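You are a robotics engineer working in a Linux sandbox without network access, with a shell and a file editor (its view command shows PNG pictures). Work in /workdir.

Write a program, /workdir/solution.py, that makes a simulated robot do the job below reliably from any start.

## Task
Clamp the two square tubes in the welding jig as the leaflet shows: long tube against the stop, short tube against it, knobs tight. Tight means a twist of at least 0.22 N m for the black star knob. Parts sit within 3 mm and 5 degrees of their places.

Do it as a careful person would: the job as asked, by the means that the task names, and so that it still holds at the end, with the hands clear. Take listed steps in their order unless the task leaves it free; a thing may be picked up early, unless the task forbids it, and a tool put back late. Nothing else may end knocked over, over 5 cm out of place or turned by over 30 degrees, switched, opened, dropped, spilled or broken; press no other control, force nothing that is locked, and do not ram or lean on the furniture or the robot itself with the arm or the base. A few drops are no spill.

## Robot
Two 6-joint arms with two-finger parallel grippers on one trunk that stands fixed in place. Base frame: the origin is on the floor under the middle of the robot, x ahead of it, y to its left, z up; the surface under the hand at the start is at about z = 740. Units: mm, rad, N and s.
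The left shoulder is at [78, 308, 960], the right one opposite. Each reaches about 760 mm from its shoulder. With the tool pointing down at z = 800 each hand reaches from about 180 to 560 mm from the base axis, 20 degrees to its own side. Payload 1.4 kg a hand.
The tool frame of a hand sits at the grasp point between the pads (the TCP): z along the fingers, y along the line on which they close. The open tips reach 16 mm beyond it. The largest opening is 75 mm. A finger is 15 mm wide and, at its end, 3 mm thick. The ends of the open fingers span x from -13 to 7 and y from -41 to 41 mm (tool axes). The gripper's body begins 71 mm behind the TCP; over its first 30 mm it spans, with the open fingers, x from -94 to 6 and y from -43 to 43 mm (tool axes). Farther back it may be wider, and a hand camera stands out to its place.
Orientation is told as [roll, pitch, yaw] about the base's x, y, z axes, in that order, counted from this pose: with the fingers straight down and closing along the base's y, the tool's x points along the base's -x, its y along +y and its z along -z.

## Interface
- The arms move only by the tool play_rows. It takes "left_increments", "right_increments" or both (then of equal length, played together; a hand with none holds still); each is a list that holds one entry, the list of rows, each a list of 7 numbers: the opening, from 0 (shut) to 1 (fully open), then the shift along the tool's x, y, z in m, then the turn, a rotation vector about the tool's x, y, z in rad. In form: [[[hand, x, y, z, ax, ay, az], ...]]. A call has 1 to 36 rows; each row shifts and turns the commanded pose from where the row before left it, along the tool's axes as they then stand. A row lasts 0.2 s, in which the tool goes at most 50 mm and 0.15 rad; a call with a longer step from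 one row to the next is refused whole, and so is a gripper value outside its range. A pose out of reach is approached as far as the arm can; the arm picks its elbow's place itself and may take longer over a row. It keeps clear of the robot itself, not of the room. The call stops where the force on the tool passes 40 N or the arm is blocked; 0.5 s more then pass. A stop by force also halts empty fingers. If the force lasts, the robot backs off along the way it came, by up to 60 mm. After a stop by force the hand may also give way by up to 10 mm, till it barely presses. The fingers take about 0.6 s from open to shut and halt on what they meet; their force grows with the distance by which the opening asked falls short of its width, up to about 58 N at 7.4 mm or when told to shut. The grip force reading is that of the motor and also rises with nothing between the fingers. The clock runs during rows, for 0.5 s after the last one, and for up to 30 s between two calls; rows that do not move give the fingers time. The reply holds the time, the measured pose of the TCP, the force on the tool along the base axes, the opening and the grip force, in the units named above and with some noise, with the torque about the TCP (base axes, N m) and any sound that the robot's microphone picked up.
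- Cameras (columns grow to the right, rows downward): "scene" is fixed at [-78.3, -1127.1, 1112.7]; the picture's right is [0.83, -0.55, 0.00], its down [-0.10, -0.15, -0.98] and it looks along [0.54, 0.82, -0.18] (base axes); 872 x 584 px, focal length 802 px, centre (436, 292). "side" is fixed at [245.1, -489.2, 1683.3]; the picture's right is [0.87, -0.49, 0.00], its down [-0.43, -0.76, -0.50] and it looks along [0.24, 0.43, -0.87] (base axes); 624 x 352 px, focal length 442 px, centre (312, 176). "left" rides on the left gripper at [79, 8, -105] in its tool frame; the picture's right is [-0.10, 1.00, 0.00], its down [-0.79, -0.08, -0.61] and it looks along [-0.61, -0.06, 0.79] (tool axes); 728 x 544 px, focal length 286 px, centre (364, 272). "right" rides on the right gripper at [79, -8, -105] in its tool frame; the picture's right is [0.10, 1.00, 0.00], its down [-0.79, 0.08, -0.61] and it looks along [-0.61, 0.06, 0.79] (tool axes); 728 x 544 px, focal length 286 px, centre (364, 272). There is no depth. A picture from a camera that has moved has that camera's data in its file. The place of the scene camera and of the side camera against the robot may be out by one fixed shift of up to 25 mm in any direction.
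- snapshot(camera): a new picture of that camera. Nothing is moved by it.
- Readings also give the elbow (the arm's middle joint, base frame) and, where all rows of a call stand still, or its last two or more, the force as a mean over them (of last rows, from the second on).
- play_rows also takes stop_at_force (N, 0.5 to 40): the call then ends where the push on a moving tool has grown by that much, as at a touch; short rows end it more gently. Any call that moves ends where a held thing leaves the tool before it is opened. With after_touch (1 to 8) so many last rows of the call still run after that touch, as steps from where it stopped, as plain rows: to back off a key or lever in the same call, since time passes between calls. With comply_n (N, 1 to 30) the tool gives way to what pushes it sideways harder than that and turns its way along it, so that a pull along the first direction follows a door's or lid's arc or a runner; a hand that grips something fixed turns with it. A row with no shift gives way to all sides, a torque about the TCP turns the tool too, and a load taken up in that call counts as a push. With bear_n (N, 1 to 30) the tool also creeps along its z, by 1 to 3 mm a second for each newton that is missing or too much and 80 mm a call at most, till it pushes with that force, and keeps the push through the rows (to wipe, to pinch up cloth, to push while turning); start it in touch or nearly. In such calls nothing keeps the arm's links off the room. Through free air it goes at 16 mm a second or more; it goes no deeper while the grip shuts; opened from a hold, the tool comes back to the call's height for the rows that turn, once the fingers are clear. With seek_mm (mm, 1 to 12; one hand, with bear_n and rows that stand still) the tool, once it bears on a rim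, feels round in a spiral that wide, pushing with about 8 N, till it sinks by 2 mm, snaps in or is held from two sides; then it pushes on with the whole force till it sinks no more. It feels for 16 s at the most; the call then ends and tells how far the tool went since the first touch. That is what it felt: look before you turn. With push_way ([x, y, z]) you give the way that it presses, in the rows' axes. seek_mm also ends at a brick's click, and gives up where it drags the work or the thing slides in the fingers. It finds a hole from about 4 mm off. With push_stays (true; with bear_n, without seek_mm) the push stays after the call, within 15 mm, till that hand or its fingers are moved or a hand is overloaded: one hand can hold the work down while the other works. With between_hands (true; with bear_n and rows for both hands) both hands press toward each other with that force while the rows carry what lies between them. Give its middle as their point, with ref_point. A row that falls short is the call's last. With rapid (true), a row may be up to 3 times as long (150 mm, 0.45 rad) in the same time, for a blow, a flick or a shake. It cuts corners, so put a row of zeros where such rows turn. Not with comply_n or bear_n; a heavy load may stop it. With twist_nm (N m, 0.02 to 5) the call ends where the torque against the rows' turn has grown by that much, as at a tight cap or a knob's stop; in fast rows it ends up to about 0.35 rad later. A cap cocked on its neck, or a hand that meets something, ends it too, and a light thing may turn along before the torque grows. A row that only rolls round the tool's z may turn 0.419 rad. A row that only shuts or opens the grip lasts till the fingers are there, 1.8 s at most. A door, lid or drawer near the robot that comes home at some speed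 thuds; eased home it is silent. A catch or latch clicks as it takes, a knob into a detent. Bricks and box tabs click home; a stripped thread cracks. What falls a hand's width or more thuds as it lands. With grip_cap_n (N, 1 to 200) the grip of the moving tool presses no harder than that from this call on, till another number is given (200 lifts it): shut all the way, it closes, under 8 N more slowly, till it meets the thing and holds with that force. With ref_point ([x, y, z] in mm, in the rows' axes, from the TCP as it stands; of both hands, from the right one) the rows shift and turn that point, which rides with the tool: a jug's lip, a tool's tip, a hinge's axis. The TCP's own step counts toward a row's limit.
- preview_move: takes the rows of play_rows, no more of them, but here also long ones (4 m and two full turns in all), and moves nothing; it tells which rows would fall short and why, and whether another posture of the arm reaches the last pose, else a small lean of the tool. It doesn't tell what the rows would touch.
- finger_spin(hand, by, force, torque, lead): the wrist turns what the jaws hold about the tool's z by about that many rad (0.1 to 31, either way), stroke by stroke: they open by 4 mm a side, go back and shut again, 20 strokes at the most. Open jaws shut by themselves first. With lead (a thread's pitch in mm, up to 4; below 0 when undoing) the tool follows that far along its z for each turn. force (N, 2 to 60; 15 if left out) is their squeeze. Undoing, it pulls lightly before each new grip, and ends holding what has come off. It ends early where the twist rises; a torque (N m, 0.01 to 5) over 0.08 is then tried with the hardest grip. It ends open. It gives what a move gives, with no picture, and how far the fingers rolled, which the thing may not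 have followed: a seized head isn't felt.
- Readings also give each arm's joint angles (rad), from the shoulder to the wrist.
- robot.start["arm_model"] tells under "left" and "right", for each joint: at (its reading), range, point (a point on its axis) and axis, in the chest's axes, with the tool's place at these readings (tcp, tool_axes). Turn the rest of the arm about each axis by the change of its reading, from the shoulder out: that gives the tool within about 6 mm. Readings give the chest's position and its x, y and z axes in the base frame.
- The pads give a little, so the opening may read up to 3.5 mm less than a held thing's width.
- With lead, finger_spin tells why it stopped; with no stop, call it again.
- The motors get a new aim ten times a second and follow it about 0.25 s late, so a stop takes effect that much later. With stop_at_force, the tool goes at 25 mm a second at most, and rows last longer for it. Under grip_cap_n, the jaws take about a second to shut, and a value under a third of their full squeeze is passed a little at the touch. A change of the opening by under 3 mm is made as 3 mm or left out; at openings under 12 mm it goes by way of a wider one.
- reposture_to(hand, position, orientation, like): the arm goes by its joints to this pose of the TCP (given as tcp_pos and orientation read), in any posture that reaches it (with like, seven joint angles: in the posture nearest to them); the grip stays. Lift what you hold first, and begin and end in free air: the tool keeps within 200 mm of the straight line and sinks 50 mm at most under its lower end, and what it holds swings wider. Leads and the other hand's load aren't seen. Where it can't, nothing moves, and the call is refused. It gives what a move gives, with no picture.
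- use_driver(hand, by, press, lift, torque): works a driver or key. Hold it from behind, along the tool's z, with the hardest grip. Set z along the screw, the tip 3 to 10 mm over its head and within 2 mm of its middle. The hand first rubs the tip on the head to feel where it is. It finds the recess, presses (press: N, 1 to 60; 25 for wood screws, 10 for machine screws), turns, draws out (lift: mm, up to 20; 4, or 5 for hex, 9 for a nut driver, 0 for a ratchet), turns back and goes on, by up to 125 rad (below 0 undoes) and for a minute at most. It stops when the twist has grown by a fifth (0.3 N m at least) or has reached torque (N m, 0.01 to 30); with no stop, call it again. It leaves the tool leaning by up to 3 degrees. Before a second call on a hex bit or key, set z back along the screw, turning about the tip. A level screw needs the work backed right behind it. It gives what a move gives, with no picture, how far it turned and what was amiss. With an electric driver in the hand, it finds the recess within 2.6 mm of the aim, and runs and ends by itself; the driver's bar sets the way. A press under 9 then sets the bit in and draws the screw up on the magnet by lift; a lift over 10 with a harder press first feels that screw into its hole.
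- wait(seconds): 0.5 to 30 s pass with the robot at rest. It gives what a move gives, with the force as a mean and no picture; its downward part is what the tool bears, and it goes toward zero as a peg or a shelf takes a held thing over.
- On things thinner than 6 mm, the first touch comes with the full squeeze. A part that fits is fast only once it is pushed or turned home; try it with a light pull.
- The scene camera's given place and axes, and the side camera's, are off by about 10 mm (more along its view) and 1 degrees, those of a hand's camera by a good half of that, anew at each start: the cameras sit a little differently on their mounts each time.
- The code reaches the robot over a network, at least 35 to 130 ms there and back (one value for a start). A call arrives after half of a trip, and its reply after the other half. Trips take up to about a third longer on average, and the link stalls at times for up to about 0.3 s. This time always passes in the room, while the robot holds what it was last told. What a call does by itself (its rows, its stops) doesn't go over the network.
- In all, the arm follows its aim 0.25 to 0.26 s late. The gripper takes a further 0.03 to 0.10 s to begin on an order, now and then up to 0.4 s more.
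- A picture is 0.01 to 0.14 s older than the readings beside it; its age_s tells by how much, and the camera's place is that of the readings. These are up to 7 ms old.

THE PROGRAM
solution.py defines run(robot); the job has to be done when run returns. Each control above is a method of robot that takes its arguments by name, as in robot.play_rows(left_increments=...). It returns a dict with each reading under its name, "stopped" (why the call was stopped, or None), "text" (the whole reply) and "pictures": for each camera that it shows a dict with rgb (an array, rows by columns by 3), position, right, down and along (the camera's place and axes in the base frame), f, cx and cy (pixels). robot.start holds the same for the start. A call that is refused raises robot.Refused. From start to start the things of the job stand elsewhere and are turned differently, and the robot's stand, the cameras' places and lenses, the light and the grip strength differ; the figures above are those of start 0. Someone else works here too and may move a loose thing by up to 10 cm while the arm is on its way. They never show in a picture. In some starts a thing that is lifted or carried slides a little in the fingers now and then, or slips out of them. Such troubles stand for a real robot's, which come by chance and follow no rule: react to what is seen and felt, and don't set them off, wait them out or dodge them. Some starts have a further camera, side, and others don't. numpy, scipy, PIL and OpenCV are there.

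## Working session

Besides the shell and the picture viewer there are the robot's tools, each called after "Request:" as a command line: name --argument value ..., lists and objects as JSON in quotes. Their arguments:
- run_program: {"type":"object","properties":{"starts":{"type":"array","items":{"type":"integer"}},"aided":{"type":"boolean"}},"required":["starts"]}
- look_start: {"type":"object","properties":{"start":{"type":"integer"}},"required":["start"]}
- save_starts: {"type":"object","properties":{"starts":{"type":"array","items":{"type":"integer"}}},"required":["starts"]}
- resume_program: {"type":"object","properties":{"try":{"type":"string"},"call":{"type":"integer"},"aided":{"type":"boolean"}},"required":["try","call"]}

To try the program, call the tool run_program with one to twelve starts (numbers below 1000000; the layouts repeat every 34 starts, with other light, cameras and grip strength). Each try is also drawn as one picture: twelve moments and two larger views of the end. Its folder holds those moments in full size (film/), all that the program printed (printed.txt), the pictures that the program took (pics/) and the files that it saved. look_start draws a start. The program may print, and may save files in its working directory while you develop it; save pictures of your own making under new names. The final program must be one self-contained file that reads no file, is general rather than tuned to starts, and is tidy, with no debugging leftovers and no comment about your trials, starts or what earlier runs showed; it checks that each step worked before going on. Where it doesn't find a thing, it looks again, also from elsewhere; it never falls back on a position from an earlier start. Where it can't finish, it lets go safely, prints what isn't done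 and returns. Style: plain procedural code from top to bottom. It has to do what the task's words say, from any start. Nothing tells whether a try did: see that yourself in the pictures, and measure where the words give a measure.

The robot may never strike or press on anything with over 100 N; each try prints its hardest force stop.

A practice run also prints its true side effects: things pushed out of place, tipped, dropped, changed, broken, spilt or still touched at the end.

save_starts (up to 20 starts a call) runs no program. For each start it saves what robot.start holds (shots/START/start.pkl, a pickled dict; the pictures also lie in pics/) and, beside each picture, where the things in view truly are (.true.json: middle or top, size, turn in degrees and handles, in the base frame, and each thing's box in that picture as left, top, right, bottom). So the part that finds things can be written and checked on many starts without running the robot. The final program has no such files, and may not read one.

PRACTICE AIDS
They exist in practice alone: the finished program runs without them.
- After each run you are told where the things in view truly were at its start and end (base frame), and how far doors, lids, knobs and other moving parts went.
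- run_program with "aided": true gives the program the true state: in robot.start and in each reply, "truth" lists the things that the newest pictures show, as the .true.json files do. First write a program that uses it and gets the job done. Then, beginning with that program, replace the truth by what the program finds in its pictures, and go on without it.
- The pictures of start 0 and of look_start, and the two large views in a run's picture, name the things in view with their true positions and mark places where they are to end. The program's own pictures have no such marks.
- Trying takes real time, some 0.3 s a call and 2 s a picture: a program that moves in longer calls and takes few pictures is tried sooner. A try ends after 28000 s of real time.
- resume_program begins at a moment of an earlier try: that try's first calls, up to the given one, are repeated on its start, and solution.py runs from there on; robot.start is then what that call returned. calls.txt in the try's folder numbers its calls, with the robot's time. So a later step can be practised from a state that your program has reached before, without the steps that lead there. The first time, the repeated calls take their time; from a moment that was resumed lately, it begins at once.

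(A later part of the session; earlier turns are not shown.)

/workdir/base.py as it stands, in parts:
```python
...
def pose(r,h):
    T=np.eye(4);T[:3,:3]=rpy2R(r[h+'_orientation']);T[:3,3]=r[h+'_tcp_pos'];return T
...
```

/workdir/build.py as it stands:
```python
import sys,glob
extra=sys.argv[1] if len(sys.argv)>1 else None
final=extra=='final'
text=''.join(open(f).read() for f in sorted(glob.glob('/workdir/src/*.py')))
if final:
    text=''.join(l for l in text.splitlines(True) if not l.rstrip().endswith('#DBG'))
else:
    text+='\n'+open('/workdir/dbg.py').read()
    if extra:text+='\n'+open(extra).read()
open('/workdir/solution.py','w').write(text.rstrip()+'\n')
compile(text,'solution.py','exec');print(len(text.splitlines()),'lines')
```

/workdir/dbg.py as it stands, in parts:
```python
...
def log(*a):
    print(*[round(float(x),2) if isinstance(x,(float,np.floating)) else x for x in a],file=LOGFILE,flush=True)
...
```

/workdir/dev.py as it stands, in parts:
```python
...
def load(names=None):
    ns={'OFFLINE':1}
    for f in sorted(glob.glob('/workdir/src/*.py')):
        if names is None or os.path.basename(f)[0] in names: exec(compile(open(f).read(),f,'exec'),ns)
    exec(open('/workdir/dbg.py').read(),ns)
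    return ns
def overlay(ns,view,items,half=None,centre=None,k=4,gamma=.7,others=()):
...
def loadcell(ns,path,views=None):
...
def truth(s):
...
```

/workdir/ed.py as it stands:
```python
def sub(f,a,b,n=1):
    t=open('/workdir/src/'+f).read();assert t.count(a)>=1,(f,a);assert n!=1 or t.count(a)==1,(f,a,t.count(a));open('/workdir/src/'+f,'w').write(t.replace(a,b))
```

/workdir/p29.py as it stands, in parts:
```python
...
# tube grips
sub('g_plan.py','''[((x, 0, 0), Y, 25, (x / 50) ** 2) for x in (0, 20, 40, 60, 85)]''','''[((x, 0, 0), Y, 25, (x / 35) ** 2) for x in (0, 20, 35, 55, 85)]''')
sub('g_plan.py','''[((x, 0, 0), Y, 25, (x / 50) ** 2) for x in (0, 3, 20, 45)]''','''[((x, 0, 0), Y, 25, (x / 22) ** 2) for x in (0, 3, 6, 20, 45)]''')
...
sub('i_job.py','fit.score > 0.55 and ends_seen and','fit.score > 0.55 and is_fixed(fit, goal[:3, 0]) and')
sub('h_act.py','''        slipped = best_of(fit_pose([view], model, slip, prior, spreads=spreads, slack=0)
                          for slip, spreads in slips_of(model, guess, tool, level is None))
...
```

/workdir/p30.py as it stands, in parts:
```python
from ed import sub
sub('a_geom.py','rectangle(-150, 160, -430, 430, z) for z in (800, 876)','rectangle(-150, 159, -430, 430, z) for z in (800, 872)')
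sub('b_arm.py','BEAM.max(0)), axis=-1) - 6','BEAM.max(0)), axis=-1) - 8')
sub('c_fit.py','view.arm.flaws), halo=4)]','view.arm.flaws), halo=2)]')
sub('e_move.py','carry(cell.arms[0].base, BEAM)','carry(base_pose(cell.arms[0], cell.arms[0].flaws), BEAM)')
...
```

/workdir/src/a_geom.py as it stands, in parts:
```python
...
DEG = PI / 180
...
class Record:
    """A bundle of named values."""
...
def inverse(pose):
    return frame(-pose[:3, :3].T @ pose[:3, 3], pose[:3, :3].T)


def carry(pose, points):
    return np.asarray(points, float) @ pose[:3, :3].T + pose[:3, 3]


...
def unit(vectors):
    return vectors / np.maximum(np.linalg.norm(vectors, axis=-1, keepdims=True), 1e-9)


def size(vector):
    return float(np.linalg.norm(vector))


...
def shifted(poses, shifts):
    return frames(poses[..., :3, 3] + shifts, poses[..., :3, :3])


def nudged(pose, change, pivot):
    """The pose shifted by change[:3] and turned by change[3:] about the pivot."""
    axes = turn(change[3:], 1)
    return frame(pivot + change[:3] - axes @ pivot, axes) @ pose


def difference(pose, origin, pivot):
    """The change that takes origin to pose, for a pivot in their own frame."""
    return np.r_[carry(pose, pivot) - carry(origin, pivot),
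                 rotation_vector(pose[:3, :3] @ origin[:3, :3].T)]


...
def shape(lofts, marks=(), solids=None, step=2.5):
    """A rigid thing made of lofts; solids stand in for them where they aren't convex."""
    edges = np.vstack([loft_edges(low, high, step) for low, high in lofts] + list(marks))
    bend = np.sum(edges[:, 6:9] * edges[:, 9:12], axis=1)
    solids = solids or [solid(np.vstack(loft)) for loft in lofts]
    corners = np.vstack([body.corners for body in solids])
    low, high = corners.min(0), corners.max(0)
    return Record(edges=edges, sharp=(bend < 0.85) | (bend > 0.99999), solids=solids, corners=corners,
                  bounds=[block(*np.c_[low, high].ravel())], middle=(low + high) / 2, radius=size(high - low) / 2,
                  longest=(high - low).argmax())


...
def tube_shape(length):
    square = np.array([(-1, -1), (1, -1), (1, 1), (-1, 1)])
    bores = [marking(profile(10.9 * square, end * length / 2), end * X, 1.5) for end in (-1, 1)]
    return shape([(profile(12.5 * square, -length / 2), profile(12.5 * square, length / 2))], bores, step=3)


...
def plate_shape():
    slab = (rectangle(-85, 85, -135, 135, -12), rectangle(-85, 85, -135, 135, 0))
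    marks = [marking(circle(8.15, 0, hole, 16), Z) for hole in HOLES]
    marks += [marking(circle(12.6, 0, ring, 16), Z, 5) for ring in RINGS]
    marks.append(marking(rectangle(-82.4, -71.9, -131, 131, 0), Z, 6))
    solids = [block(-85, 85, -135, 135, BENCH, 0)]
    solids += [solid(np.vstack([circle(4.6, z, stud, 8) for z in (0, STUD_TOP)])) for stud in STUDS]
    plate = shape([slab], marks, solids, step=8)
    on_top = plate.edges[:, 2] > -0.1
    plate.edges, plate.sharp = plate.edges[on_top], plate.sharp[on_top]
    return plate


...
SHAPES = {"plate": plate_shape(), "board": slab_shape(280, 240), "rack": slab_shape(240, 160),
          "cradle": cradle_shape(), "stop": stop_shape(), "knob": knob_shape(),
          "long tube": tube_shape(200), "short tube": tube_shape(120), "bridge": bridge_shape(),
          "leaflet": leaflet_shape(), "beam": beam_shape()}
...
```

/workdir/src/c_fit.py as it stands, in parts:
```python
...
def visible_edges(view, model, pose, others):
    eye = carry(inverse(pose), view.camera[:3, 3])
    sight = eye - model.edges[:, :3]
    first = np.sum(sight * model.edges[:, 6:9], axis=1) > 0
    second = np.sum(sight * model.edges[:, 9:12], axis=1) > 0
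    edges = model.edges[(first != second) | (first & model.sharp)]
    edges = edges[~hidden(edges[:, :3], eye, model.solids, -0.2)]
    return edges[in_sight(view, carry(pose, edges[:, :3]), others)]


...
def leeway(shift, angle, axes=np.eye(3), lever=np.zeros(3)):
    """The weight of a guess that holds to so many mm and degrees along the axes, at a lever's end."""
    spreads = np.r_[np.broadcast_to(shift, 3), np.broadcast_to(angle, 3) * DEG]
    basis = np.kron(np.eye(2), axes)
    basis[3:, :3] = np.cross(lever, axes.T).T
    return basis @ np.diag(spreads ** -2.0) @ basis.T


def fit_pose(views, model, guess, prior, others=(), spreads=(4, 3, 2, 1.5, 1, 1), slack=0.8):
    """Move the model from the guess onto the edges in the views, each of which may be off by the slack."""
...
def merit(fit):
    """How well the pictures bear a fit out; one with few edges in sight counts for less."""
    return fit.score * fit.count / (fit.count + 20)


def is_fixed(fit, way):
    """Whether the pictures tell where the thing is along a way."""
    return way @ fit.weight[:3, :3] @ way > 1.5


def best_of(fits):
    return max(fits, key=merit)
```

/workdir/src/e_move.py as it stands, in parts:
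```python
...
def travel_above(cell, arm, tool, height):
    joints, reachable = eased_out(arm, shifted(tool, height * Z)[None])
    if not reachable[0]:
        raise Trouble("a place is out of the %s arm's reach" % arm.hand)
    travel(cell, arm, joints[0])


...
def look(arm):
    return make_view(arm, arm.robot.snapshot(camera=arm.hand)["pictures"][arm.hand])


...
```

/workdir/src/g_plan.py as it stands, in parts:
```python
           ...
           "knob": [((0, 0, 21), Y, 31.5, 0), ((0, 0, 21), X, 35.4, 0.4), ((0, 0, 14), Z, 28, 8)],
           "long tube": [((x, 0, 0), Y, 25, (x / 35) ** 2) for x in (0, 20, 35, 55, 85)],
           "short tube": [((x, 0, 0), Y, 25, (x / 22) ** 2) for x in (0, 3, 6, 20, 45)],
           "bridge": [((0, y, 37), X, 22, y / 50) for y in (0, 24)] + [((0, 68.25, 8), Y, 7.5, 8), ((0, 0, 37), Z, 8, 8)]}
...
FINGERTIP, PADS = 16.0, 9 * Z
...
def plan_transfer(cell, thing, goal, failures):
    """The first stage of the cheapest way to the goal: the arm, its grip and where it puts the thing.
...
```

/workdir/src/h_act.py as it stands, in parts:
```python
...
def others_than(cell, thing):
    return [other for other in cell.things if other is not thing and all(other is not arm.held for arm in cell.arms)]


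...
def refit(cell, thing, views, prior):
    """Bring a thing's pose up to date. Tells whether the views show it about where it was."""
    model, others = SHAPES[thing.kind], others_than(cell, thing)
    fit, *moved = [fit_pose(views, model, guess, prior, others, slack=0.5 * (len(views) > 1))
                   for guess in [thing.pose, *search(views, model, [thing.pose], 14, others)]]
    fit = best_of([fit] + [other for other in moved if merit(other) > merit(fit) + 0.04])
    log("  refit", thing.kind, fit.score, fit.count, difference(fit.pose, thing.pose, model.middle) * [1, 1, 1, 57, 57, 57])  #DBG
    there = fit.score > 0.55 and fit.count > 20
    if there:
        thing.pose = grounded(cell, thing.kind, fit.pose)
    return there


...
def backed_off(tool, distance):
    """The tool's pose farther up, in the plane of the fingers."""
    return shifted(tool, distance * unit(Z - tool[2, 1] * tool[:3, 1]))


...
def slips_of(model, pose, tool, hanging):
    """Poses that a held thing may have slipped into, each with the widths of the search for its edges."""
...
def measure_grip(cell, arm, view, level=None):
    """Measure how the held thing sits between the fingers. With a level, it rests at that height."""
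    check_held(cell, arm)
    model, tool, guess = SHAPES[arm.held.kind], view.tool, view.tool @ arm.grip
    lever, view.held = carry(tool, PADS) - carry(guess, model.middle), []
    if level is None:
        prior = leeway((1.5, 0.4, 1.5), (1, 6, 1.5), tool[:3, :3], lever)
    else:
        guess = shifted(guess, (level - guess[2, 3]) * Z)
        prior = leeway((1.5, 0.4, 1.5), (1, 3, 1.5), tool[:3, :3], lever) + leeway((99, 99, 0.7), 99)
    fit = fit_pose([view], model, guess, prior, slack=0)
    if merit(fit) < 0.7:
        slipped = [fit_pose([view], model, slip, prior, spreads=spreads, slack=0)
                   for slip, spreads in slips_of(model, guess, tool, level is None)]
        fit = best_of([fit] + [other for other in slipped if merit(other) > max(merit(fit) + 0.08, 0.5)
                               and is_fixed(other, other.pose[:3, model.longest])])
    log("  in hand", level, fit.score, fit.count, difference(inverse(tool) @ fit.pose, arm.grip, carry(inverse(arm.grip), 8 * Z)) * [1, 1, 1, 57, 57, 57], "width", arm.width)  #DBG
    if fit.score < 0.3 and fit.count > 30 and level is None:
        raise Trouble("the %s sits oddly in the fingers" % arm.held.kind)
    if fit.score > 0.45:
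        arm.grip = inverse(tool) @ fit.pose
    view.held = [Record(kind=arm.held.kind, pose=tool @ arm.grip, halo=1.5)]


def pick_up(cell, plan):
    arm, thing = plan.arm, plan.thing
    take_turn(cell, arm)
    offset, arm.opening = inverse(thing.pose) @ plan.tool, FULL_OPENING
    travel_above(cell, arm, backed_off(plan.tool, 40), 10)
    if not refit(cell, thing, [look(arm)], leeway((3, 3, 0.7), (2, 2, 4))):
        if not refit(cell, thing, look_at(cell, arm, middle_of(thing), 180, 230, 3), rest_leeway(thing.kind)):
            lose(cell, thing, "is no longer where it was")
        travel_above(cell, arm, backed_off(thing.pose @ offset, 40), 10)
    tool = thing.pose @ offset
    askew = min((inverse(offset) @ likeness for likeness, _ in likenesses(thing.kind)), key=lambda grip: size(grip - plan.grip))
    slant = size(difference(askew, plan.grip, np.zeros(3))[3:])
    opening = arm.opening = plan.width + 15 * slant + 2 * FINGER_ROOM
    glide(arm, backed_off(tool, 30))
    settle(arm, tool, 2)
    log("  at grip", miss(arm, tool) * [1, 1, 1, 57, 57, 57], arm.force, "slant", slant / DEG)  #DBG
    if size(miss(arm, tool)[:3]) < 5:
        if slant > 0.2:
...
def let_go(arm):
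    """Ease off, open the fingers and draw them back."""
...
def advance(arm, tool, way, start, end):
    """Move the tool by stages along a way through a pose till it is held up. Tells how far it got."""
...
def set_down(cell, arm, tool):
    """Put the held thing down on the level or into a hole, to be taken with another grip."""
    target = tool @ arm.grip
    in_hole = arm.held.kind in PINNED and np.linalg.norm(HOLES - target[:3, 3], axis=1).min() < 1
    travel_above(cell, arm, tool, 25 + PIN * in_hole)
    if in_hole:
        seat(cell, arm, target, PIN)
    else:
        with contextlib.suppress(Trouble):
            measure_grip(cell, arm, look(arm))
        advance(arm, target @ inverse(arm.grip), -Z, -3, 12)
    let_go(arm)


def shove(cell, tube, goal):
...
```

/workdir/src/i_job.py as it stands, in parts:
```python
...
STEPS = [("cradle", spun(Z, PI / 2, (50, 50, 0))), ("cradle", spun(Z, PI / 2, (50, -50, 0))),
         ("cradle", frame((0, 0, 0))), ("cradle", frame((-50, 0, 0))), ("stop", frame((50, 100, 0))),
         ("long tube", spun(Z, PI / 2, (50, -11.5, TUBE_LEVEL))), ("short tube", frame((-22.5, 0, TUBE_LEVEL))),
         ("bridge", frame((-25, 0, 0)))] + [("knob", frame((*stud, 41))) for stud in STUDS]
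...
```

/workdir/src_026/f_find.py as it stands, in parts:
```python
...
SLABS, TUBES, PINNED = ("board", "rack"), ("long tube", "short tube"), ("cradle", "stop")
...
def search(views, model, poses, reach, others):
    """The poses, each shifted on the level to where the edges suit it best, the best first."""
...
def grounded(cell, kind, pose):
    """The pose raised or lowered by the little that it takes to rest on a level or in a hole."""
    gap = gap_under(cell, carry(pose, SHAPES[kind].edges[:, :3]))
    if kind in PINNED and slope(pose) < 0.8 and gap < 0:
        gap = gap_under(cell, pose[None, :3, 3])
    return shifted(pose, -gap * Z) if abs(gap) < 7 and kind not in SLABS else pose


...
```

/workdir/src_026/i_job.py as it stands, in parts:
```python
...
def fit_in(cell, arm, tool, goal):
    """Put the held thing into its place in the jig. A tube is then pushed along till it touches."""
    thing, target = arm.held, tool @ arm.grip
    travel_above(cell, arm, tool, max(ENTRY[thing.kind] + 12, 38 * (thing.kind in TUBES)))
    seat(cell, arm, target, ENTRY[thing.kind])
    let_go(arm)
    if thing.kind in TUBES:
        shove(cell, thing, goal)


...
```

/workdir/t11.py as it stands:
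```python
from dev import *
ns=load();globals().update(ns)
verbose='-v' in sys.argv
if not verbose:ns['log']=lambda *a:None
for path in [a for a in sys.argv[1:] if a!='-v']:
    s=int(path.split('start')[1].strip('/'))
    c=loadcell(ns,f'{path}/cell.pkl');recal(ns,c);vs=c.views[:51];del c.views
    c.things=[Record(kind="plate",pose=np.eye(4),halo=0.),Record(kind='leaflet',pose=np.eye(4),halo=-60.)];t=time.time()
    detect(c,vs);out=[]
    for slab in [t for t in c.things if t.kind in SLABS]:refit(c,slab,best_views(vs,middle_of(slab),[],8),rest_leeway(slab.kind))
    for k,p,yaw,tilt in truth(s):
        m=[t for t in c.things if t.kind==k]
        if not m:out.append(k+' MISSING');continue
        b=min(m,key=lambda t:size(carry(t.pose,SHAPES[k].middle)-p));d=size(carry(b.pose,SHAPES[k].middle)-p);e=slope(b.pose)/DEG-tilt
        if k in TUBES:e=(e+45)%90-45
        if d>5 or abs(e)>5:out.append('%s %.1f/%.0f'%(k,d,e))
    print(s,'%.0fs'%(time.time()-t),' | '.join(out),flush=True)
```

```bash
cd /workdir && grep -v " stage \|  plate\|touch off" runs/029_start33/log.txt | cut -c1-150 | head -60; python3 build.py
```

```text
short tube right 0.83 direct 25 no 1 tilt [-7.28 -1.79] [-125.37  -41.24   -5.9 ] 2.2
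  refit short tube 0.65 180 [ 1.98 -0.84 -0.32 -0.42  0.29  0.34]
  at grip [-0.62  0.35  0.72  0.03  0.2  -0.  ] [ 0.   0.3 -0.4] slant 0.0
  closed [-0.52  0.16  0.62 -0.08  0.17 -0.  ] 24.6 [-0.1 -0.8  1.3] 59.6
  in hand None 0.67 144 [-0.28 -0.12  2.12  0.36  0.48  0.06] width 24.6
  seen at inf [-0.19  0.14 33.68 -0.43  0.84 -0.14]
  in hand None 0.73 141 [  7.89  -0.24  -0.9   -0.06 -12.67  -0.49] width 24.6
  seen at 15.63 [ -4.18   0.47  15.76   0.1  -12.89   0.36]
SETBACK the short tube has shifted in the fingers
  in hand None 0.71 135 [-10.41  -0.13  -1.85  -0.04  -4.8   -0.01] width 24.6
  in place 0.78 192 [-0.15  0.14  0.47  0.07 -0.46 32.71] 7.73
  in place 0.77 540 [ 0.03  0.45 -0.12  0.06 -0.4  33.31] 25.67
  in place 0.77 954 [-0.01  0.45 -0.07  0.09 -0.21 33.3 ] 45.24
  in place 0.71 176 [0.17 0.11 0.18 0.37 0.19 1.67] 10.03
  in place 0.88 76 [ 0.37  2.67  0.08 -1.54 -1.19 -0.36] 1.13
  in place 0.86 454 [ 0.6   0.32 -0.85 -0.02 -0.05  0.36] 8.34
== checkpoint 524 step t 0 922.5 views 13 MB 140 cpu 10.28
cradle right 1.16 direct 38 no 0 tilt [-28.22   0.02] [-50.01   0.45  -0.07] 0.22
  refit cradle 0.82 156 [-0.05 -0.06 -0.45 -0.05 -0.24 -0.47]
  at grip [ 1.03 -0.55  0.15  0.19 -0.08 -0.03] [ 0.4 -1.8 -0.1] slant 0.0
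  closed [ 0.81 -0.06  0.44  0.26  0.01 -0.15] 37.4 [0.8 0.2 0.4] 59.9
  in hand None 0.77 190 [-0.27 -0.09  0.42 -0.11  0.11 -0.22] width 37.4
  seen at inf [-1.01  0.12 26.38 -0.17  0.53  0.26]
  in hand None 0.77 189 [-0.26 -0.04  0.44  0.03  0.2   0.15] width 37.4
  seen at 14.51 [ 1.52  0.71 14.17 -0.13  0.07 -0.04]
  in hand 15.38 0.76 189 [ 0.35 -0.05 -0.88 -0.01  0.44  0.08] width 37.4
  in hand None 0.78 189 [ 0.01  0.01  0.29  0.17 -0.08 -0.07] width 37.4
  seen at 15.36 [ 0.94  0.9  14.82 -0.26 -0.2   0.08]
  in hand 15.32 0.78 189 [ 0.15 -0.04 -0.4  -0.    0.14 -0.03] width 37.4
  in hand None 0.79 189 [-0.24  0.07  0.49  0.01 -0.3  -0.08] width 37.4
  seen at 15.24 [ 1.18  0.79 14.64  0.08 -0.49  0.11]
  in hand 15.27 0.78 189 [ 0.13 -0.01 -0.42 -0.    0.27  0.03] width 37.4
  in hand None 0.76 189 [-0.16  0.07  0.52 -0.06 -0.46  0.04] width 37.4
  seen at 14.76 [ 1.09  0.66 14.39  0.21 -0.61  0.04]
  in hand 15.19 0.74 191 [ 0.32 -0.03 -0.69 -0.06  0.23  0.05] width 37.4
  in hand None 0.77 189 [-0.24 -0.01  0.56  0.04 -0.1  -0.19] width 37.4
  seen at 15.33 [ 1.06  0.81 14.6  -0.05 -0.23  0.25]
  in hand 15.31 0.77 189 [ 0.14 -0.02 -0.49  0.01  0.34 -0.01] width 37.4
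  in hand None 0.78 189 [-0.19  0.01  0.58 -0.03 -0.89 -0.07] width 37.4
  seen at 15.11 [ 1.21  0.73 14.49  0.11 -0.93  0.14]
  in hand 15.33 0.77 190 [ 0.12 -0.02 -0.5  -0.04  0.59  0.06] width 37.4
  seated after 7 0.37
  in place 0.83 155 [ 0.61  0.08 -0.86 -0.58 -0.24 -0.4 ] 4.24
== checkpoint 574 step t 0 995.0 views 22 MB 140 cpu 14.74
short tube right 0.81 direct 25 no 1 tilt [-7.8  -0.57] [-129.89  -30.1     2.29] 1.89
  refit short tube 0.57 180 [-0.88 -5.56 -0.08 -0.28  0.76  1.24]
  at grip [ 1.71  0.66 -0.13  0.1  -0.47  0.15] [-1.1 -0.3 -0.1] slant 0.0
  closed [ 0.75 -0.31 -1.64 -0.03 -0.19  0.08] 0.0 [ 1.1 -1.2 -0.3] 46.1
SETBACK the short tube was not gripped as meant
   cand short tube False [-128.27  -33.16] score 0.79 712 tint 1.42 [-130.54  -34.1   -13.98] 0.8
  in place 0.85 146 [ 0.16  0.18 -0.55 -0.39 -0.35 -0.99] 3.3
  in place 0.79 146 [ 0.16  0.18 -0.4  -1.11 -0.8   1.  ] 2.11
  in place 0.9 163 [-0.08  0.93 -0.52 -0.26 -1.9  -0.21] 7.25
short tube left 1.52 direct 25 no 2 tilt [-24.    0.8] [-130.54  -34.1   -13.32] 0.8
  refit short tube 0.75 180 [ 1.57  0.32 -0.29 -1.27  0.58  0.07]
  at grip [-0.7  -0.48  0.28 -0.16 -0.05 -0.16] [-0.1  0.7  0.4] slant 0.0
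  closed [-0.17 -0.88 -0.04  0.02  0.07 -0.15] 24.6 [-0.9 -0.3 -1. ] 60.1
  in hand None 0.72 146 [ 0.78  0.01  1.96 -0.21  1.33 -0.17] width 24.6
  seen at inf [-2.62  1.11 33.31  0.43  2.22  0.29]
  seated after 1 -0.43
2054 lines
```

```bash
cd /workdir && cat > t44.py <<'EOF'
from dev import *
ns=load();globals().update(ns)
c=loadcell(ns,'runs/029_start33/cell.pkl');ims=[];m=SHAPES['short tube']
g=STEPS[6][1];T=[t for t in c.things if t.kind=='short tube'][0]
c0=loadcell(ns,'runs/028_start33/state489.pkl');T0=[t for t in c0.things if t.kind=='short tube'][0];c0.working=c0.arms[1]
p=plan_transfer(c0,T0,shifted(g,-8*g[:3,0]),[])
for i,guess in ((0,T0.pose),(1,None),(2,None)):
    v=c.views[i]
    if guess is None:guess=v.tool@p.grip
    fs=[fit_pose([v],m,s,leeway(3,3),spreads=sp,slack=0) for s,sp in slips_of(m,guess,v.tool,True)] if i==2 else [fit_pose([v],m,guess,leeway(3,3),slack=0)]
    f=best_of(fs);print(f.score,f.count)
    end=min((carry(f.pose,s*60*X) for s in(-1,1)),key=lambda e:size(e-v.camera[:3,3]))
    ims.append(np.vstack([overlay(ns,v,it,half=60,centre=end,k=4,gamma=.7) for it in ([],[(m,f.pose)])]))
cv2.imwrite('o.png',np.hstack(ims))
EOF
python3 t44.py
```

```text
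0.7437616928035897 180
0.7427391252687094 145
0.7409080638493676 142
```

View /workdir/o.png

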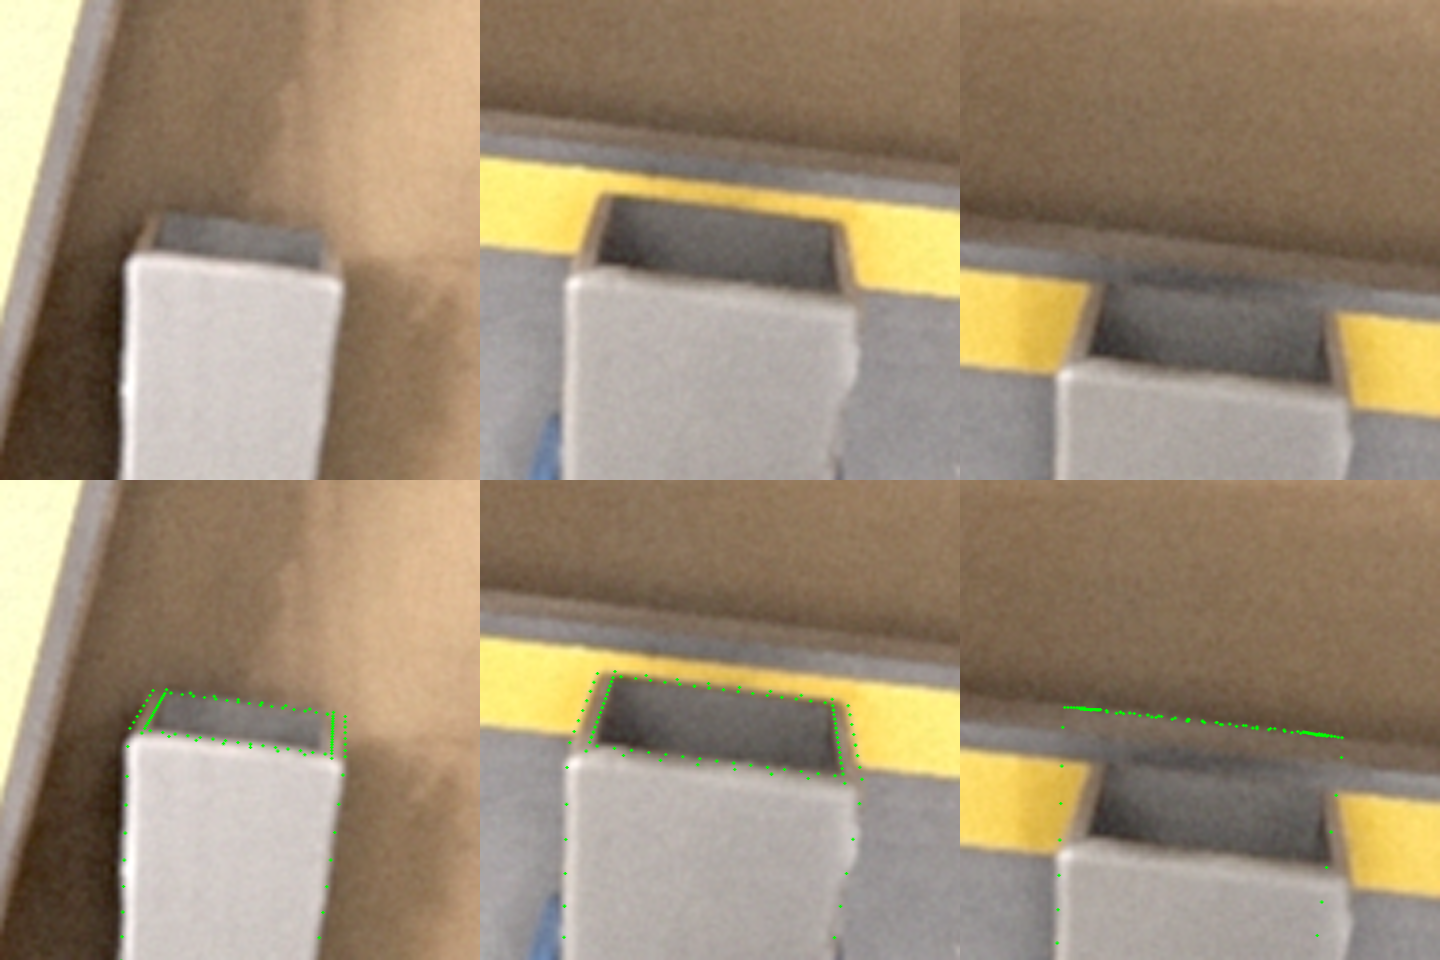

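```bash
cd /workdir && cat > p31.py <<'EOF'
from ed import sub
sub('c_fit.py','''    sight = eye - model.edges[:, :3]
    first = np.sum(sight * model.edges[:, 6:9], axis=1) > 0
    second = np.sum(sight * model.edges[:, 9:12], axis=1) > 0
    edges = model.edges[(first != second) | (first & model.sharp)]
''','''    sight = unit(eye - model.edges[:, :3])
    first, second = (np.sum(sight * normals, axis=1) for normals in (model.edges[:, 6:9], model.edges[:, 9:12]))
    edges = model.edges[(first * second < 0) | (first > model.least_facing)]
''')
sub('a_geom.py','''    return Record(edges=edges, sharp=(bend < 0.85) | (bend > 0.99999), solids=solids, corners=corners,
''','''    # Within the outline a sharp edge shows, a marking unless it is seen edge-on, and a soft edge never.
    least_facing = np.select([bend < 0.85, bend > 0.99999], [0, 0.33], np.inf)
    return Record(edges=edges, least_facing=least_facing, solids=solids, corners=corners,
''')
sub('a_geom.py','plate.edges, plate.sharp = plate.edges[on_top], plate.sharp[on_top]','plate.edges, plate.least_facing = plate.edges[on_top], plate.least_facing[on_top]')
sub('a_geom.py','end * X, 1.5) for','end * X) for')
sub('h_act.py','''        advance(arm, target @ inverse(arm.grip), -Z, -3, 12)
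    let_go(arm)
''','''        advance(arm, target @ inverse(arm.grip), -Z, -3, 12)
    let_go(arm)
    thing.pose = target
''')
sub('h_act.py','''    target = tool @ arm.grip
    in_hole = arm.held.kind in PINNED''','''    thing, target = arm.held, tool @ arm.grip
    in_hole = thing.kind in PINNED''')
EOF
python3 p31.py; cat > t45.py <<'EOF'
from dev import *
import re
ns=load();globals().update(ns);out=[]
ns['log']=lambda *a:out.append(a)
for run in sys.argv[1:]:
    L=open(run+'/log.txt').read().split('\n');st=None;V=loadcell(ns,run+'/cell.pkl').views;n=0
    for i,l in enumerate(L):
        if 'checkpoint' in l:st=l.split()[2];nv=int(l.split('views')[1].split()[0]);fresh=True
        if 'cand' in l:fresh=False
        m=re.match(r'(long tube|short tube|bridge) (left|right) ([\d.]+) (\w+)',l)
        if m and fresh and any('in hand' in x for x in L[i+1:i+5]) and n<4:
            k=m.group(1);c=loadcell(ns,f'{run}/state{st}.pkl');T=[t for t in c.things if t.kind==k][0];n+=1
            v0,v=V[nv],V[nv+1];tool=backed_off(shifted(v0.tool,-10*Z),-40);out.clear()
            refit(c,T,[v0],leeway((3,3,.7),(2,2,4)));r=out[0]
            arm=v.arm;arm.held=T;arm.grip=inverse(tool)@T.pose;arm.grip[1,3]-=carry(arm.grip,np.zeros(3))[1]*(k!='bridge');arm.joints=v.joints;arm.held_width=25;arm.width=25
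            f0=fit_pose([v],SHAPES[k],v.tool@arm.grip,leeway((1.5,.4,1.5),(1,6,1.5),v.tool[:3,:3],carry(v.tool,PADS)-carry(v.tool@arm.grip,SHAPES[k].middle)),slack=0)
            try:measure_grip(c,arm,v)
            except Trouble as e:print(e)
            o=out[-1];old=[x for x in L[i+1:i+5] if 'in hand' in x][0]
            if k!='bridge' or o[2]<.8:print(run[5:],k[:5],'refit %.2f %4.1f | %.2f -> %.2f %3d'%(r[2],size(r[4][:3]),f0.score,o[2],o[3]),o[4][[0,2,4]].round(),'| was',old.split()[3],np.array(old.split('[')[1].split(']')[0].split(),float)[[0,2,4]].round(),flush=True)
EOF
python3 t45.py runs/028_start{25,26,27,29,64} runs/026_start{7,10,12,14,16} > a.txt & python3 t45.py runs/028_start{31,32,33,16,21} runs/026_start{18,19,20,21} > b.txt; wait; cat a.txt b.txt
```

```text
028_start25 long  refit 0.80  0.9 | 0.80 -> 0.80 169 [1. 1. 1.] | was 0.78 [0. 1. 1.]
028_start25 short refit 0.79  0.6 | 0.72 -> 0.72 117 [-0.  1.  0.] | was 0.9 [  5.  13. -38.]
028_start25 short refit 0.35  2.5 | 0.36 -> 0.66 121 [ 2. 12.  3.] | was 0.93 [  3.  13. -38.]
028_start26 long  refit 0.79  2.1 | 0.80 -> 0.80 149 [ 1. -1.  1.] | was 0.83 [1. 1. 1.]
028_start26 short refit 0.83  0.7 | 0.81 -> 0.81 103 [2. 1. 0.] | was 0.93 [  5.  13. -37.]
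028_start26 short refit 0.57  0.8 | 0.45 -> 0.66 103 [1. 5. 7.] | was 0.71 [2. 4. 6.]
028_start26 bridg refit 0.96  0.6 | 0.79 -> 0.79 127 [-1.  0.  0.] | was 0.96 [-0.  0.  0.]
028_start27 long  refit 0.77  1.2 | 0.83 -> 0.83 163 [-1.  4.  0.] | was 0.84 [-1.  2.  0.]
028_start27 short refit 0.83  0.6 | 0.83 -> 0.83 114 [-1.  0.  0.] | was 0.81 [-1.  1. -0.]
028_start29 long  refit 0.83  1.3 | 0.67 -> 0.85 161 [-4. -0.  0.] | was 0.9 [-1.  2.  0.]
028_start64 long  refit 0.81  1.0 | 0.59 -> 0.85 121 [ 7. -2.  1.] | was 0.85 [0. 1. 0.]
028_start64 short refit 0.79  1.1 | 0.68 -> 0.79 106 [-2.  5. -1.] | was 0.94 [  4.   9. -35.]
028_start64 bridg refit 0.95  2.2 | 0.56 -> 0.56 129 [1. 1. 0.] | was 0.94 [1. 0. 0.]
the long tube sits oddly in the fingers
026_start7 long  refit 0.76  0.9 | 0.20 -> 0.20 174 [-0. -1. -0.] | was 0.81 [-0. -1. -0.]
026_start7 short refit 0.79  1.2 | 0.72 -> 0.72 120 [-1.  3. -1.] | was 0.75 [-1.  1. -1.]
026_start10 long  refit 0.90  1.5 | 0.42 -> 0.42  68 [ 0. -0. -0.] | was 0.26 [-0.  0. -0.]
026_start10 long  refit 0.95  1.4 | 0.83 -> 0.83 132 [-1. -1. -0.] | was 0.85 [1. 3. 0.]
026_start10 short refit 0.77  0.7 | 0.75 -> 0.75 105 [ 0.  1. -0.] | was 0.89 [ 0.  1. -0.]
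the bridge sits oddly in the fingers
026_start10 bridg refit 0.91  0.8 | 0.30 -> 0.30 229 [ 0.  0. -0.] | was 0.94 [1. 1. 0.]
026_start12 long  refit 0.92  1.9 | 0.24 -> 0.58 250 [-4. 15.  7.] | was 0.38 [ 1. -0.  0.]
026_start12 short refit 0.83  1.7 | 0.85 -> 0.85 119 [-3.  1. -0.] | was 0.86 [-1.  1.  0.]
026_start12 bridg refit 0.95  1.6 | 0.33 -> 0.33 188 [ 0.  0. -0.] | was 0.92 [ 1. -1. -0.]
the long tube sits oddly in the fingers
026_start14 long  refit 0.57  9.4 | 0.17 -> 0.17 179 [-1. -1. -1.] | was 0.7 [-0. -0.  0.]
026_start14 long  refit 0.95  4.7 | 0.66 -> 0.82 175 [-2.  1.  1.] | was 0.82 [1. 2. 1.]
026_start14 short refit 0.72  1.7 | 0.79 -> 0.79 100 [-1. -1.  1.] | was 0.89 [ 1.  1. -1.]
026_start14 bridg refit 0.86  2.1 | 0.41 -> 0.41 188 [ 2. -0. -0.] | was 0.88 [ 1. -1. -1.]
026_start16 long  refit 0.79  3.3 | 0.39 -> 0.39 177 [0. 3. 1.] | was 0.45 [0. 2. 0.]
026_start16 long  refit 0.93 10.6 | 0.75 -> 0.75 100 [0. 2. 0.] | was 0.75 [-0.  1. -1.]
026_start16 short refit 0.74  0.7 | 0.61 -> 0.74 123 [-4.  6. -2.] | was 0.81 [-1.  1. -0.]
026_start16 bridg refit 0.93  1.0 | 0.42 -> 0.42 126 [-1.  1.  0.] | was 0.9 [1. 0. 0.]
028_start31 long  refit 0.90  1.2 | 0.90 -> 0.90  89 [ 3.  6. -0.] | was 0.94 [ 2.  4. -0.]
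028_start31 short refit 0.80  0.8 | 0.72 -> 0.72  97 [ 0.  0. -1.] | was 0.95 [  4.   5. -32.]
028_start32 long  refit 0.78  1.4 | 0.46 -> 0.88 159 [-4. -3.  1.] | was 0.84 [-1. -0. -1.]
028_start32 short refit 0.81  0.5 | 0.81 -> 0.81 105 [-0.  1. -1.] | was 0.76 [-0.  2. -0.]
028_start33 long  refit 0.71  1.3 | 0.47 -> 0.81 177 [1. 6. 7.] | was 0.8 [-0.  4.  8.]
028_start33 short refit 0.76  1.2 | 0.66 -> 0.66 119 [0. 1. 0.] | was 0.95 [  3.   9. -33.]
028_start33 short refit 0.60  3.3 | 0.50 -> 0.81  47 [  5.  12. -35.] | was 0.96 [  4.  13. -36.]
028_start33 short refit 0.53  8.8 | 0.59 -> 0.72 103 [1. 8. 7.] | was 0.75 [1. 5. 9.]
028_start16 long  refit 0.82  1.3 | 0.68 -> 0.82 175 [1. 6. 0.] | was 0.81 [-1.  3. -0.]
028_start16 short refit 0.76  1.0 | 0.75 -> 0.75 122 [-1.  1.  0.] | was 0.77 [-0.  2.  0.]
028_start16 bridg refit 0.94  1.3 | 0.41 -> 0.41 154 [2. 1. 2.] | was 0.89 [1. 1. 1.]
028_start21 long  refit 0.78  2.9 | 0.88 -> 0.88 145 [ 1. -2.  3.] | was 0.92 [-1.  1.  1.]
028_start21 short refit 0.84  2.3 | 0.62 -> 0.86 122 [-8.  3. -2.] | was 0.81 [-0.  3. -1.]
026_start18 short refit 0.77  0.8 | 0.68 -> 0.81 106 [ 1.  1. -2.] | was 0.77 [-1.  2. -0.]
026_start18 bridg refit 0.89  1.4 | 0.66 -> 0.66 139 [3. 1. 1.] | was 0.85 [1. 0. 0.]
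026_start19 long  refit 0.72  1.1 | 0.18 -> 0.58 176 [-4. -6.  8.] | was 0.86 [ 1.  3. -2.]
026_start19 long  refit 0.88  1.2 | 0.77 -> 0.77  63 [-0.  1. -8.] | was 0.83 [-0.  1. -7.]
026_start19 short refit 0.82  1.6 | 0.76 -> 0.91 115 [-4. -1.  1.] | was 0.86 [-0.  1.  1.]
026_start20 long  refit 0.87  2.6 | 0.64 -> 0.74 155 [-1.  5.  2.] | was 0.78 [1. 0. 0.]
026_start20 short refit 0.82  2.0 | 0.79 -> 0.79 100 [-0.  0.  2.] | was 0.85 [-0.  0.  2.]
026_start21 long  refit 0.86 18.6 | 0.00 -> 0.00   0 [0. 0. 0.] | was 0.0 [-0. -0.  0.]
026_start21 short refit 0.83  1.3 | 0.60 -> 0.87 120 [-3.  6.  5.] | was 0.83 [ 1.  3. 34.]
026_start21 short refit 0.56 13.9 | 0.37 -> 0.60 121 [ 11.   8. -27.] | was 0.74 [  9.  12. -35.]
```

```bash
cd /workdir && cat > p32.py <<'EOF'
from ed import sub
sub('c_fit.py','''    first, second = (np.sum(sight * normals, axis=1) for normals in (model.edges[:, 6:9], model.edges[:, 9:12]))
    edges = model.edges[(first * second < 0) | (first > model.least_facing)]
''','''    endwise, first, second = (np.sum(sight * model.edges[:, k:k + 3], axis=1) for k in (3, 6, 9))
    edges = model.edges[((first * second < 0) | (first > model.least_facing)) & (np.abs(endwise) < 0.96)]
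''')
sub('h_act.py','''        fit = best_of([fit] + [other for other in slipped if merit(other) > max(merit(fit) + 0.08, 0.5)
                               and is_fixed(other, other.pose[:3, model.longest])])
''','''        gains = [merit(other) - max(merit(fit) + 0.08, 0.5) - 0.2 * size(difference(other.pose, guess, model.middle)[3:])
                 if is_fixed(other, other.pose[:3, model.longest]) else 0 for other in slipped]
        fit = slipped[np.argmax(gains)] if max(gains) > 0 else fit
''')
sub('g_plan.py','(x / 35) ** 2','(x / 45) ** 2')
sub('g_plan.py','(x / 22) ** 2','(x / 40) ** 2')
EOF
python3 p32.py; cat > t45.py <<'EOF'
from dev import *
import re
ns=load();globals().update(ns);out=[]
ns['log']=lambda *a:out.append(a)
for run in sys.argv[1:]:
    L=open(run+'/log.txt').read().split('\n');st=None;V=loadcell(ns,run+'/cell.pkl').views;seen=set()
    for i,l in enumerate(L):
        if 'checkpoint' in l:st=l.split()[2];nv=int(l.split('views')[1].split()[0]);fresh=True
        if 'cand' in l:fresh=False
        m=re.match(r'(long tube|short tube|bridge) (left|right) ([\d.]+) (\w+)',l)
        if m and fresh and any('in hand' in x for x in L[i+1:i+5]) and m.group(1) not in seen:
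            k=m.group(1);seen.add(k);c=loadcell(ns,f'{run}/state{st}.pkl');T=[t for t in c.things if t.kind==k][0];M=SHAPES[k]
            v0,v=V[nv],V[nv+1];tool=backed_off(shifted(v0.tool,-10*Z),-40);out.clear()
            refit(c,T,[v0],leeway((3,3,.7),(2,2,4)));r=out[0]
            arm=v.arm;arm.held=T;arm.joints=v.joints;arm.held_width=25;arm.width=25;g=v.tool@inverse(tool)@T.pose
            f0=best_of(fit_pose([v],M,shifted(g,d*v.tool[:3,1]),leeway(3,3),spreads=(8,6,4,3,2,1.5,1,1),slack=0) for d in(-3,0,3));res=[]
            for sl,sw,dz in((0,0,0),(20,0,0),(-20,0,0),(0,15,0),(0,-15,0),(0,0,8)):
                arm.grip=inverse(v.tool)@nudged(f0.pose,np.r_[sl*f0.pose[:3,M.longest]+dz*Z,sw*DEG*v.tool[:3,1]],carry(v.tool,PADS))
                try:
                    measure_grip(c,arm,v);d=difference(v.tool@arm.grip,f0.pose,carry(inverse(f0.pose),carry(v.tool,PADS)));res.append('%2.0f/%-2.0f'%(size(d[:3]),size(d[3:])/DEG))
                except Trouble as e:res.append('odd  ')
            print(run[5:].ljust(11),k[:5],'refit %.2f %4.1f | %.2f %3d'%(r[2],size(r[4][:3]),f0.score,f0.count),*res,flush=True)
EOF
python3 t45.py runs/028_start{25,26,27,29,64} runs/026_start{7,12} > a.txt & python3 t45.py runs/028_start{31,32,33,16,21} runs/026_start{19,21} > b.txt; wait; cat a.txt b.txt
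```

```text
028_start25 long  refit 0.80  0.9 | 0.81 159  0/0   1/0   1/0   1/0   1/1   0/0 
028_start25 short refit 0.79  0.6 | 0.60 115  1/0   8/1   4/4   8/1   6/1   3/2 
028_start25 bridg refit 0.95  1.8 | 0.91  89  0/0   1/0   1/0   2/3   2/4   0/0 
028_start26 long  refit 0.78  2.9 | 0.81  76  0/0   1/0   1/0   4/4   0/15  0/0 
028_start26 short refit 0.83  0.7 | 0.77 106  1/1   3/1   4/1   7/2   1/5   0/0 
028_start26 bridg refit 0.96  0.6 | 0.96 128  0/0   0/0   0/0   0/0   0/0   0/0 
028_start27 long  refit 0.77  1.2 | 0.84 130  0/0   1/2   1/2   1/0   1/2   0/0 
028_start27 short refit 0.83  0.6 | 0.84 114  0/0   2/0   2/1   1/3   1/3   2/0 
028_start27 bridg refit 0.96  1.0 | 0.94 130  0/0   1/0   1/0   0/0   0/0   0/0 
028_start29 long  refit 0.82  1.3 | 0.86  75  0/0   3/0   2/1   4/5   0/2   0/0 
028_start29 bridg refit 0.97  1.1 | 0.93  90  0/0   0/0   1/0   1/3   0/0   0/0 
028_start64 long  refit 0.81  1.0 | 0.86 143  1/1   2/1   2/1   0/0   0/2   1/0 
028_start64 short refit 0.79  1.1 | 0.75 103  5/1   2/1   2/1   1/0   1/4   2/1 
028_start64 bridg refit 0.95  2.2 | 0.94 130  0/0   0/0   0/0   0/0   0/0   0/0 
026_start7  long  refit 0.76  0.9 | 0.42 137  6/2   4/2   6/2   0/15  0/15  8/0 
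026_start7  short refit 0.83  1.2 | 0.74 121  0/0   1/1   2/1   0/0   0/0   2/1 
026_start7  bridg refit 0.94  0.8 | 0.94 128  0/0   0/0   0/0   0/0   0/0   0/0 
026_start12 long  refit 0.93  2.0 | 0.27 102 odd   odd   odd   odd   odd   odd  
026_start12 short refit 0.83  1.7 | 0.88  73  0/0   3/1   3/0   1/0   1/13  0/0 
026_start12 bridg refit 0.95  1.6 | 0.89  57  0/0   2/1   2/0   2/2   0/0   0/0 
028_start31 long  refit 0.90  1.2 | 0.94  89  0/0  11/1  20/0   8/1   8/1   6/4 
028_start31 short refit 0.80  0.8 | 0.77 103  0/0   2/1   1/0   1/4   0/1   0/0 
028_start31 bridg refit 0.95  1.2 | 0.94 129  0/0   1/0   0/0   0/0   0/0   0/0 
028_start32 long  refit 0.79  1.4 | 0.53  76  7/2   5/1   6/2   7/4  odd    7/2 
028_start32 short refit 0.81  0.5 | 0.86 105  0/0   2/1   2/0   1/3   1/2   0/0 
028_start33 long  refit 0.71  1.3 | 0.69 115  0/0   4/0   3/1   4/5   0/15  0/0 
028_start33 short refit 0.76  1.2 | 0.67 119  0/0   3/1   2/0   1/0   1/3   0/0 
028_start16 long  refit 0.82  1.3 | 0.79 103  0/0   4/3   4/3   3/3   3/6   0/0 
028_start16 short refit 0.76  1.0 | 0.81 122  1/0   3/0   3/0   2/0   2/0   3/1 
028_start16 bridg refit 0.94  1.3 | 0.90  92  0/0   1/0   1/0   1/1   0/0   0/0 
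028_start21 long  refit 0.71  3.1 | 0.89  76  0/0   1/0   1/0   3/4   0/0   0/0 
028_start21 short refit 0.84  2.3 | 0.77  89  0/0  10/1   2/1   8/1   1/2   0/0 
028_start21 bridg refit 0.95  1.7 | 0.91 144  0/0   0/0   0/0   0/0   0/0   0/0 
026_start19 long  refit 0.72  1.1 | 0.70 131  1/1  20/0  20/1  odd   odd    1/0 
026_start19 short refit 0.82  1.6 | 0.90  69  0/0   2/0   2/0   1/0   6/7   0/0 
026_start19 bridg refit 0.94  1.0 | 0.91  49  0/0   1/0   1/0   2/5   0/15  0/0 
026_start21 long  refit 0.83 18.7 | 0.31  25  0/1  20/0  20/1  odd    0/15  8/0 
026_start21 short refit 0.83  1.3 | 0.77  75  0/0  10/2  10/1   9/2   8/2   0/0 
026_start21 bridg refit 0.95  1.2 | 0.92 145  0/0   0/0   0/0   0/0   0/0   0/0 
```

```bash
cd /workdir && sed -i 's/np.abs(endwise) < 0.96/np.abs(endwise) < 0.98/' src/c_fit.py && cat > t46.py <<'EOF'
from dev import *
ns=load();globals().update(ns)
c=loadcell(ns,'runs/026_start21/state207.pkl',True);T=[t for t in c.things if t.kind=='long tube'][0];M=SHAPES['long tube']
print(T.pose[:3,3],[t for t in truth(21) if t[0]=='long tube'],T.pose[:3,0])
v=c.views[66];o=others_than(c,T);ims=[]
for g in [T.pose,*search([v],M,[T.pose],14,o)]:
    f=fit_pose([v],M,g,leeway((3,3,.7),(2,2,4)),o,slack=0);print(f.score,f.count,merit(f),f.pose[:3,3],f.pose[:3,0]@f.weight[:3,:3]@f.pose[:3,0]);ims.append(overlay(ns,v,[(M,f.pose)],k=2,others=o)[100:800,380:1080])
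cv2.imwrite('o.png',np.hstack(ims))
EOF
python3 t46.py
```

```text
[ 156.5  -289.3    -1.94] [('long tube', array([ 154., -287.,   -2.]), -138.0, 8)] [ 0.75  0.66 -0.11]
0.7162694019592872 123 0.6160918632237227 [ 154.63 -289.89   -3.43] 0.07539039627844278
0.8564148618307195 111 0.7256645012458768 [ 141.36 -300.06   -2.74] 0.061235779798632886
```

View /workdir/o.png

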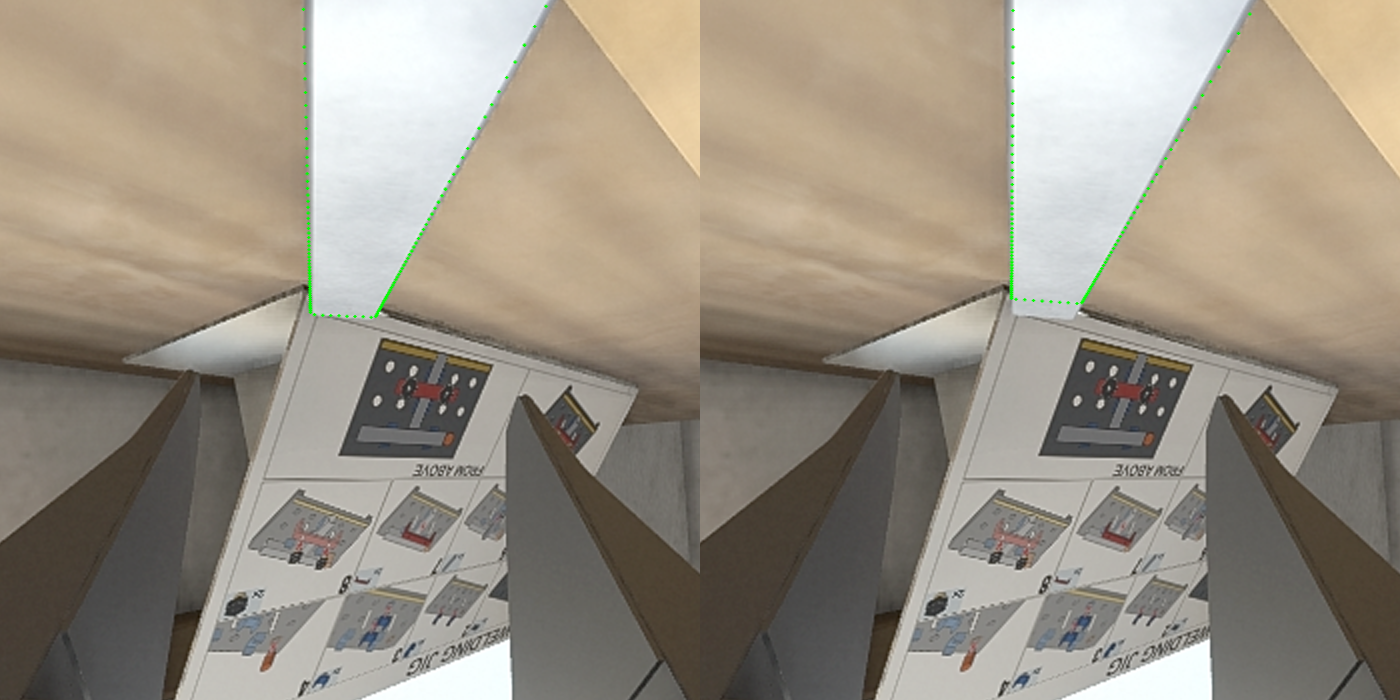

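```bash
cd /workdir && cat > p33.py <<'EOF'
from ed import sub
sub('c_fit.py','''def is_fixed(fit, way):
    """Whether the pictures tell where the thing is along a way."""
    return way @ fit.weight[:3, :3] @ way > 1.5
''','''def is_fixed(fit, way, within=0.8):
    """Whether the pictures tell to within so many mm where the thing is along a way."""
    return way @ fit.weight[:3, :3] @ way > within ** -2
''')
sub('h_act.py','''    there = fit.score > 0.55 and fit.count > 20
    if there:
        thing.pose = grounded(cell, thing.kind, fit.pose)
    return there
''','''    there, along = fit.score > 0.55 and fit.count > 20, fit.pose[:3, 0]
    ends_unseen = thing.kind in TUBES and not is_fixed(fit, along, 2)
    if ends_unseen:
        fit.pose = shifted(fit.pose, along * (along @ (thing.pose - fit.pose)[:3, 3]))
    if there:
        thing.pose = grounded(cell, thing.kind, fit.pose)
    return there and not ends_unseen
''')
sub('h_act.py','''def pick_up(cell, plan):
''','''def hover_over(cell, arm, thing, offset):
    """Go above a thing that is to be gripped, and measure where it lies. Tells whether it is seen there."""
    travel_above(cell, arm, backed_off(thing.pose @ offset, 40), 10)
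    return refit(cell, thing, [look(arm)], leeway((3, 3, 0.7), (2, 2, 4)))


def pick_up(cell, plan):
''')
sub('h_act.py','''    travel_above(cell, arm, backed_off(plan.tool, 40), 10)
    if not refit(cell, thing, [look(arm)], leeway((3, 3, 0.7), (2, 2, 4))):
''','''    if not hover_over(cell, arm, thing, offset):
''')
sub('h_act.py','''        travel_above(cell, arm, backed_off(thing.pose @ offset, 40), 10)
    tool =''','''        hover_over(cell, arm, thing, offset)
    tool =''')
EOF
python3 p33.py; python3 build.py; (python3 t11.py runs/028_start{25,26,27,29,64} runs/026_start{7,10,14} > t11a.txt & python3 t11.py runs/028_start{31,32,33,16,21} runs/026_start{12,18,19} > t11b.txt; wait; cat t11a.txt t11b.txt | tr '\n' ';')
```

```text
2065 lines
25 23s ;26 22s ;27 21s ;29 22s ;64 23s ;7 22s ;10 23s ;14 39s knob 199.7/-90;31 25s ;32 21s ;33 20s ;16 26s ;21 24s ;12 23s ;18 23s ;19 23s ;
```

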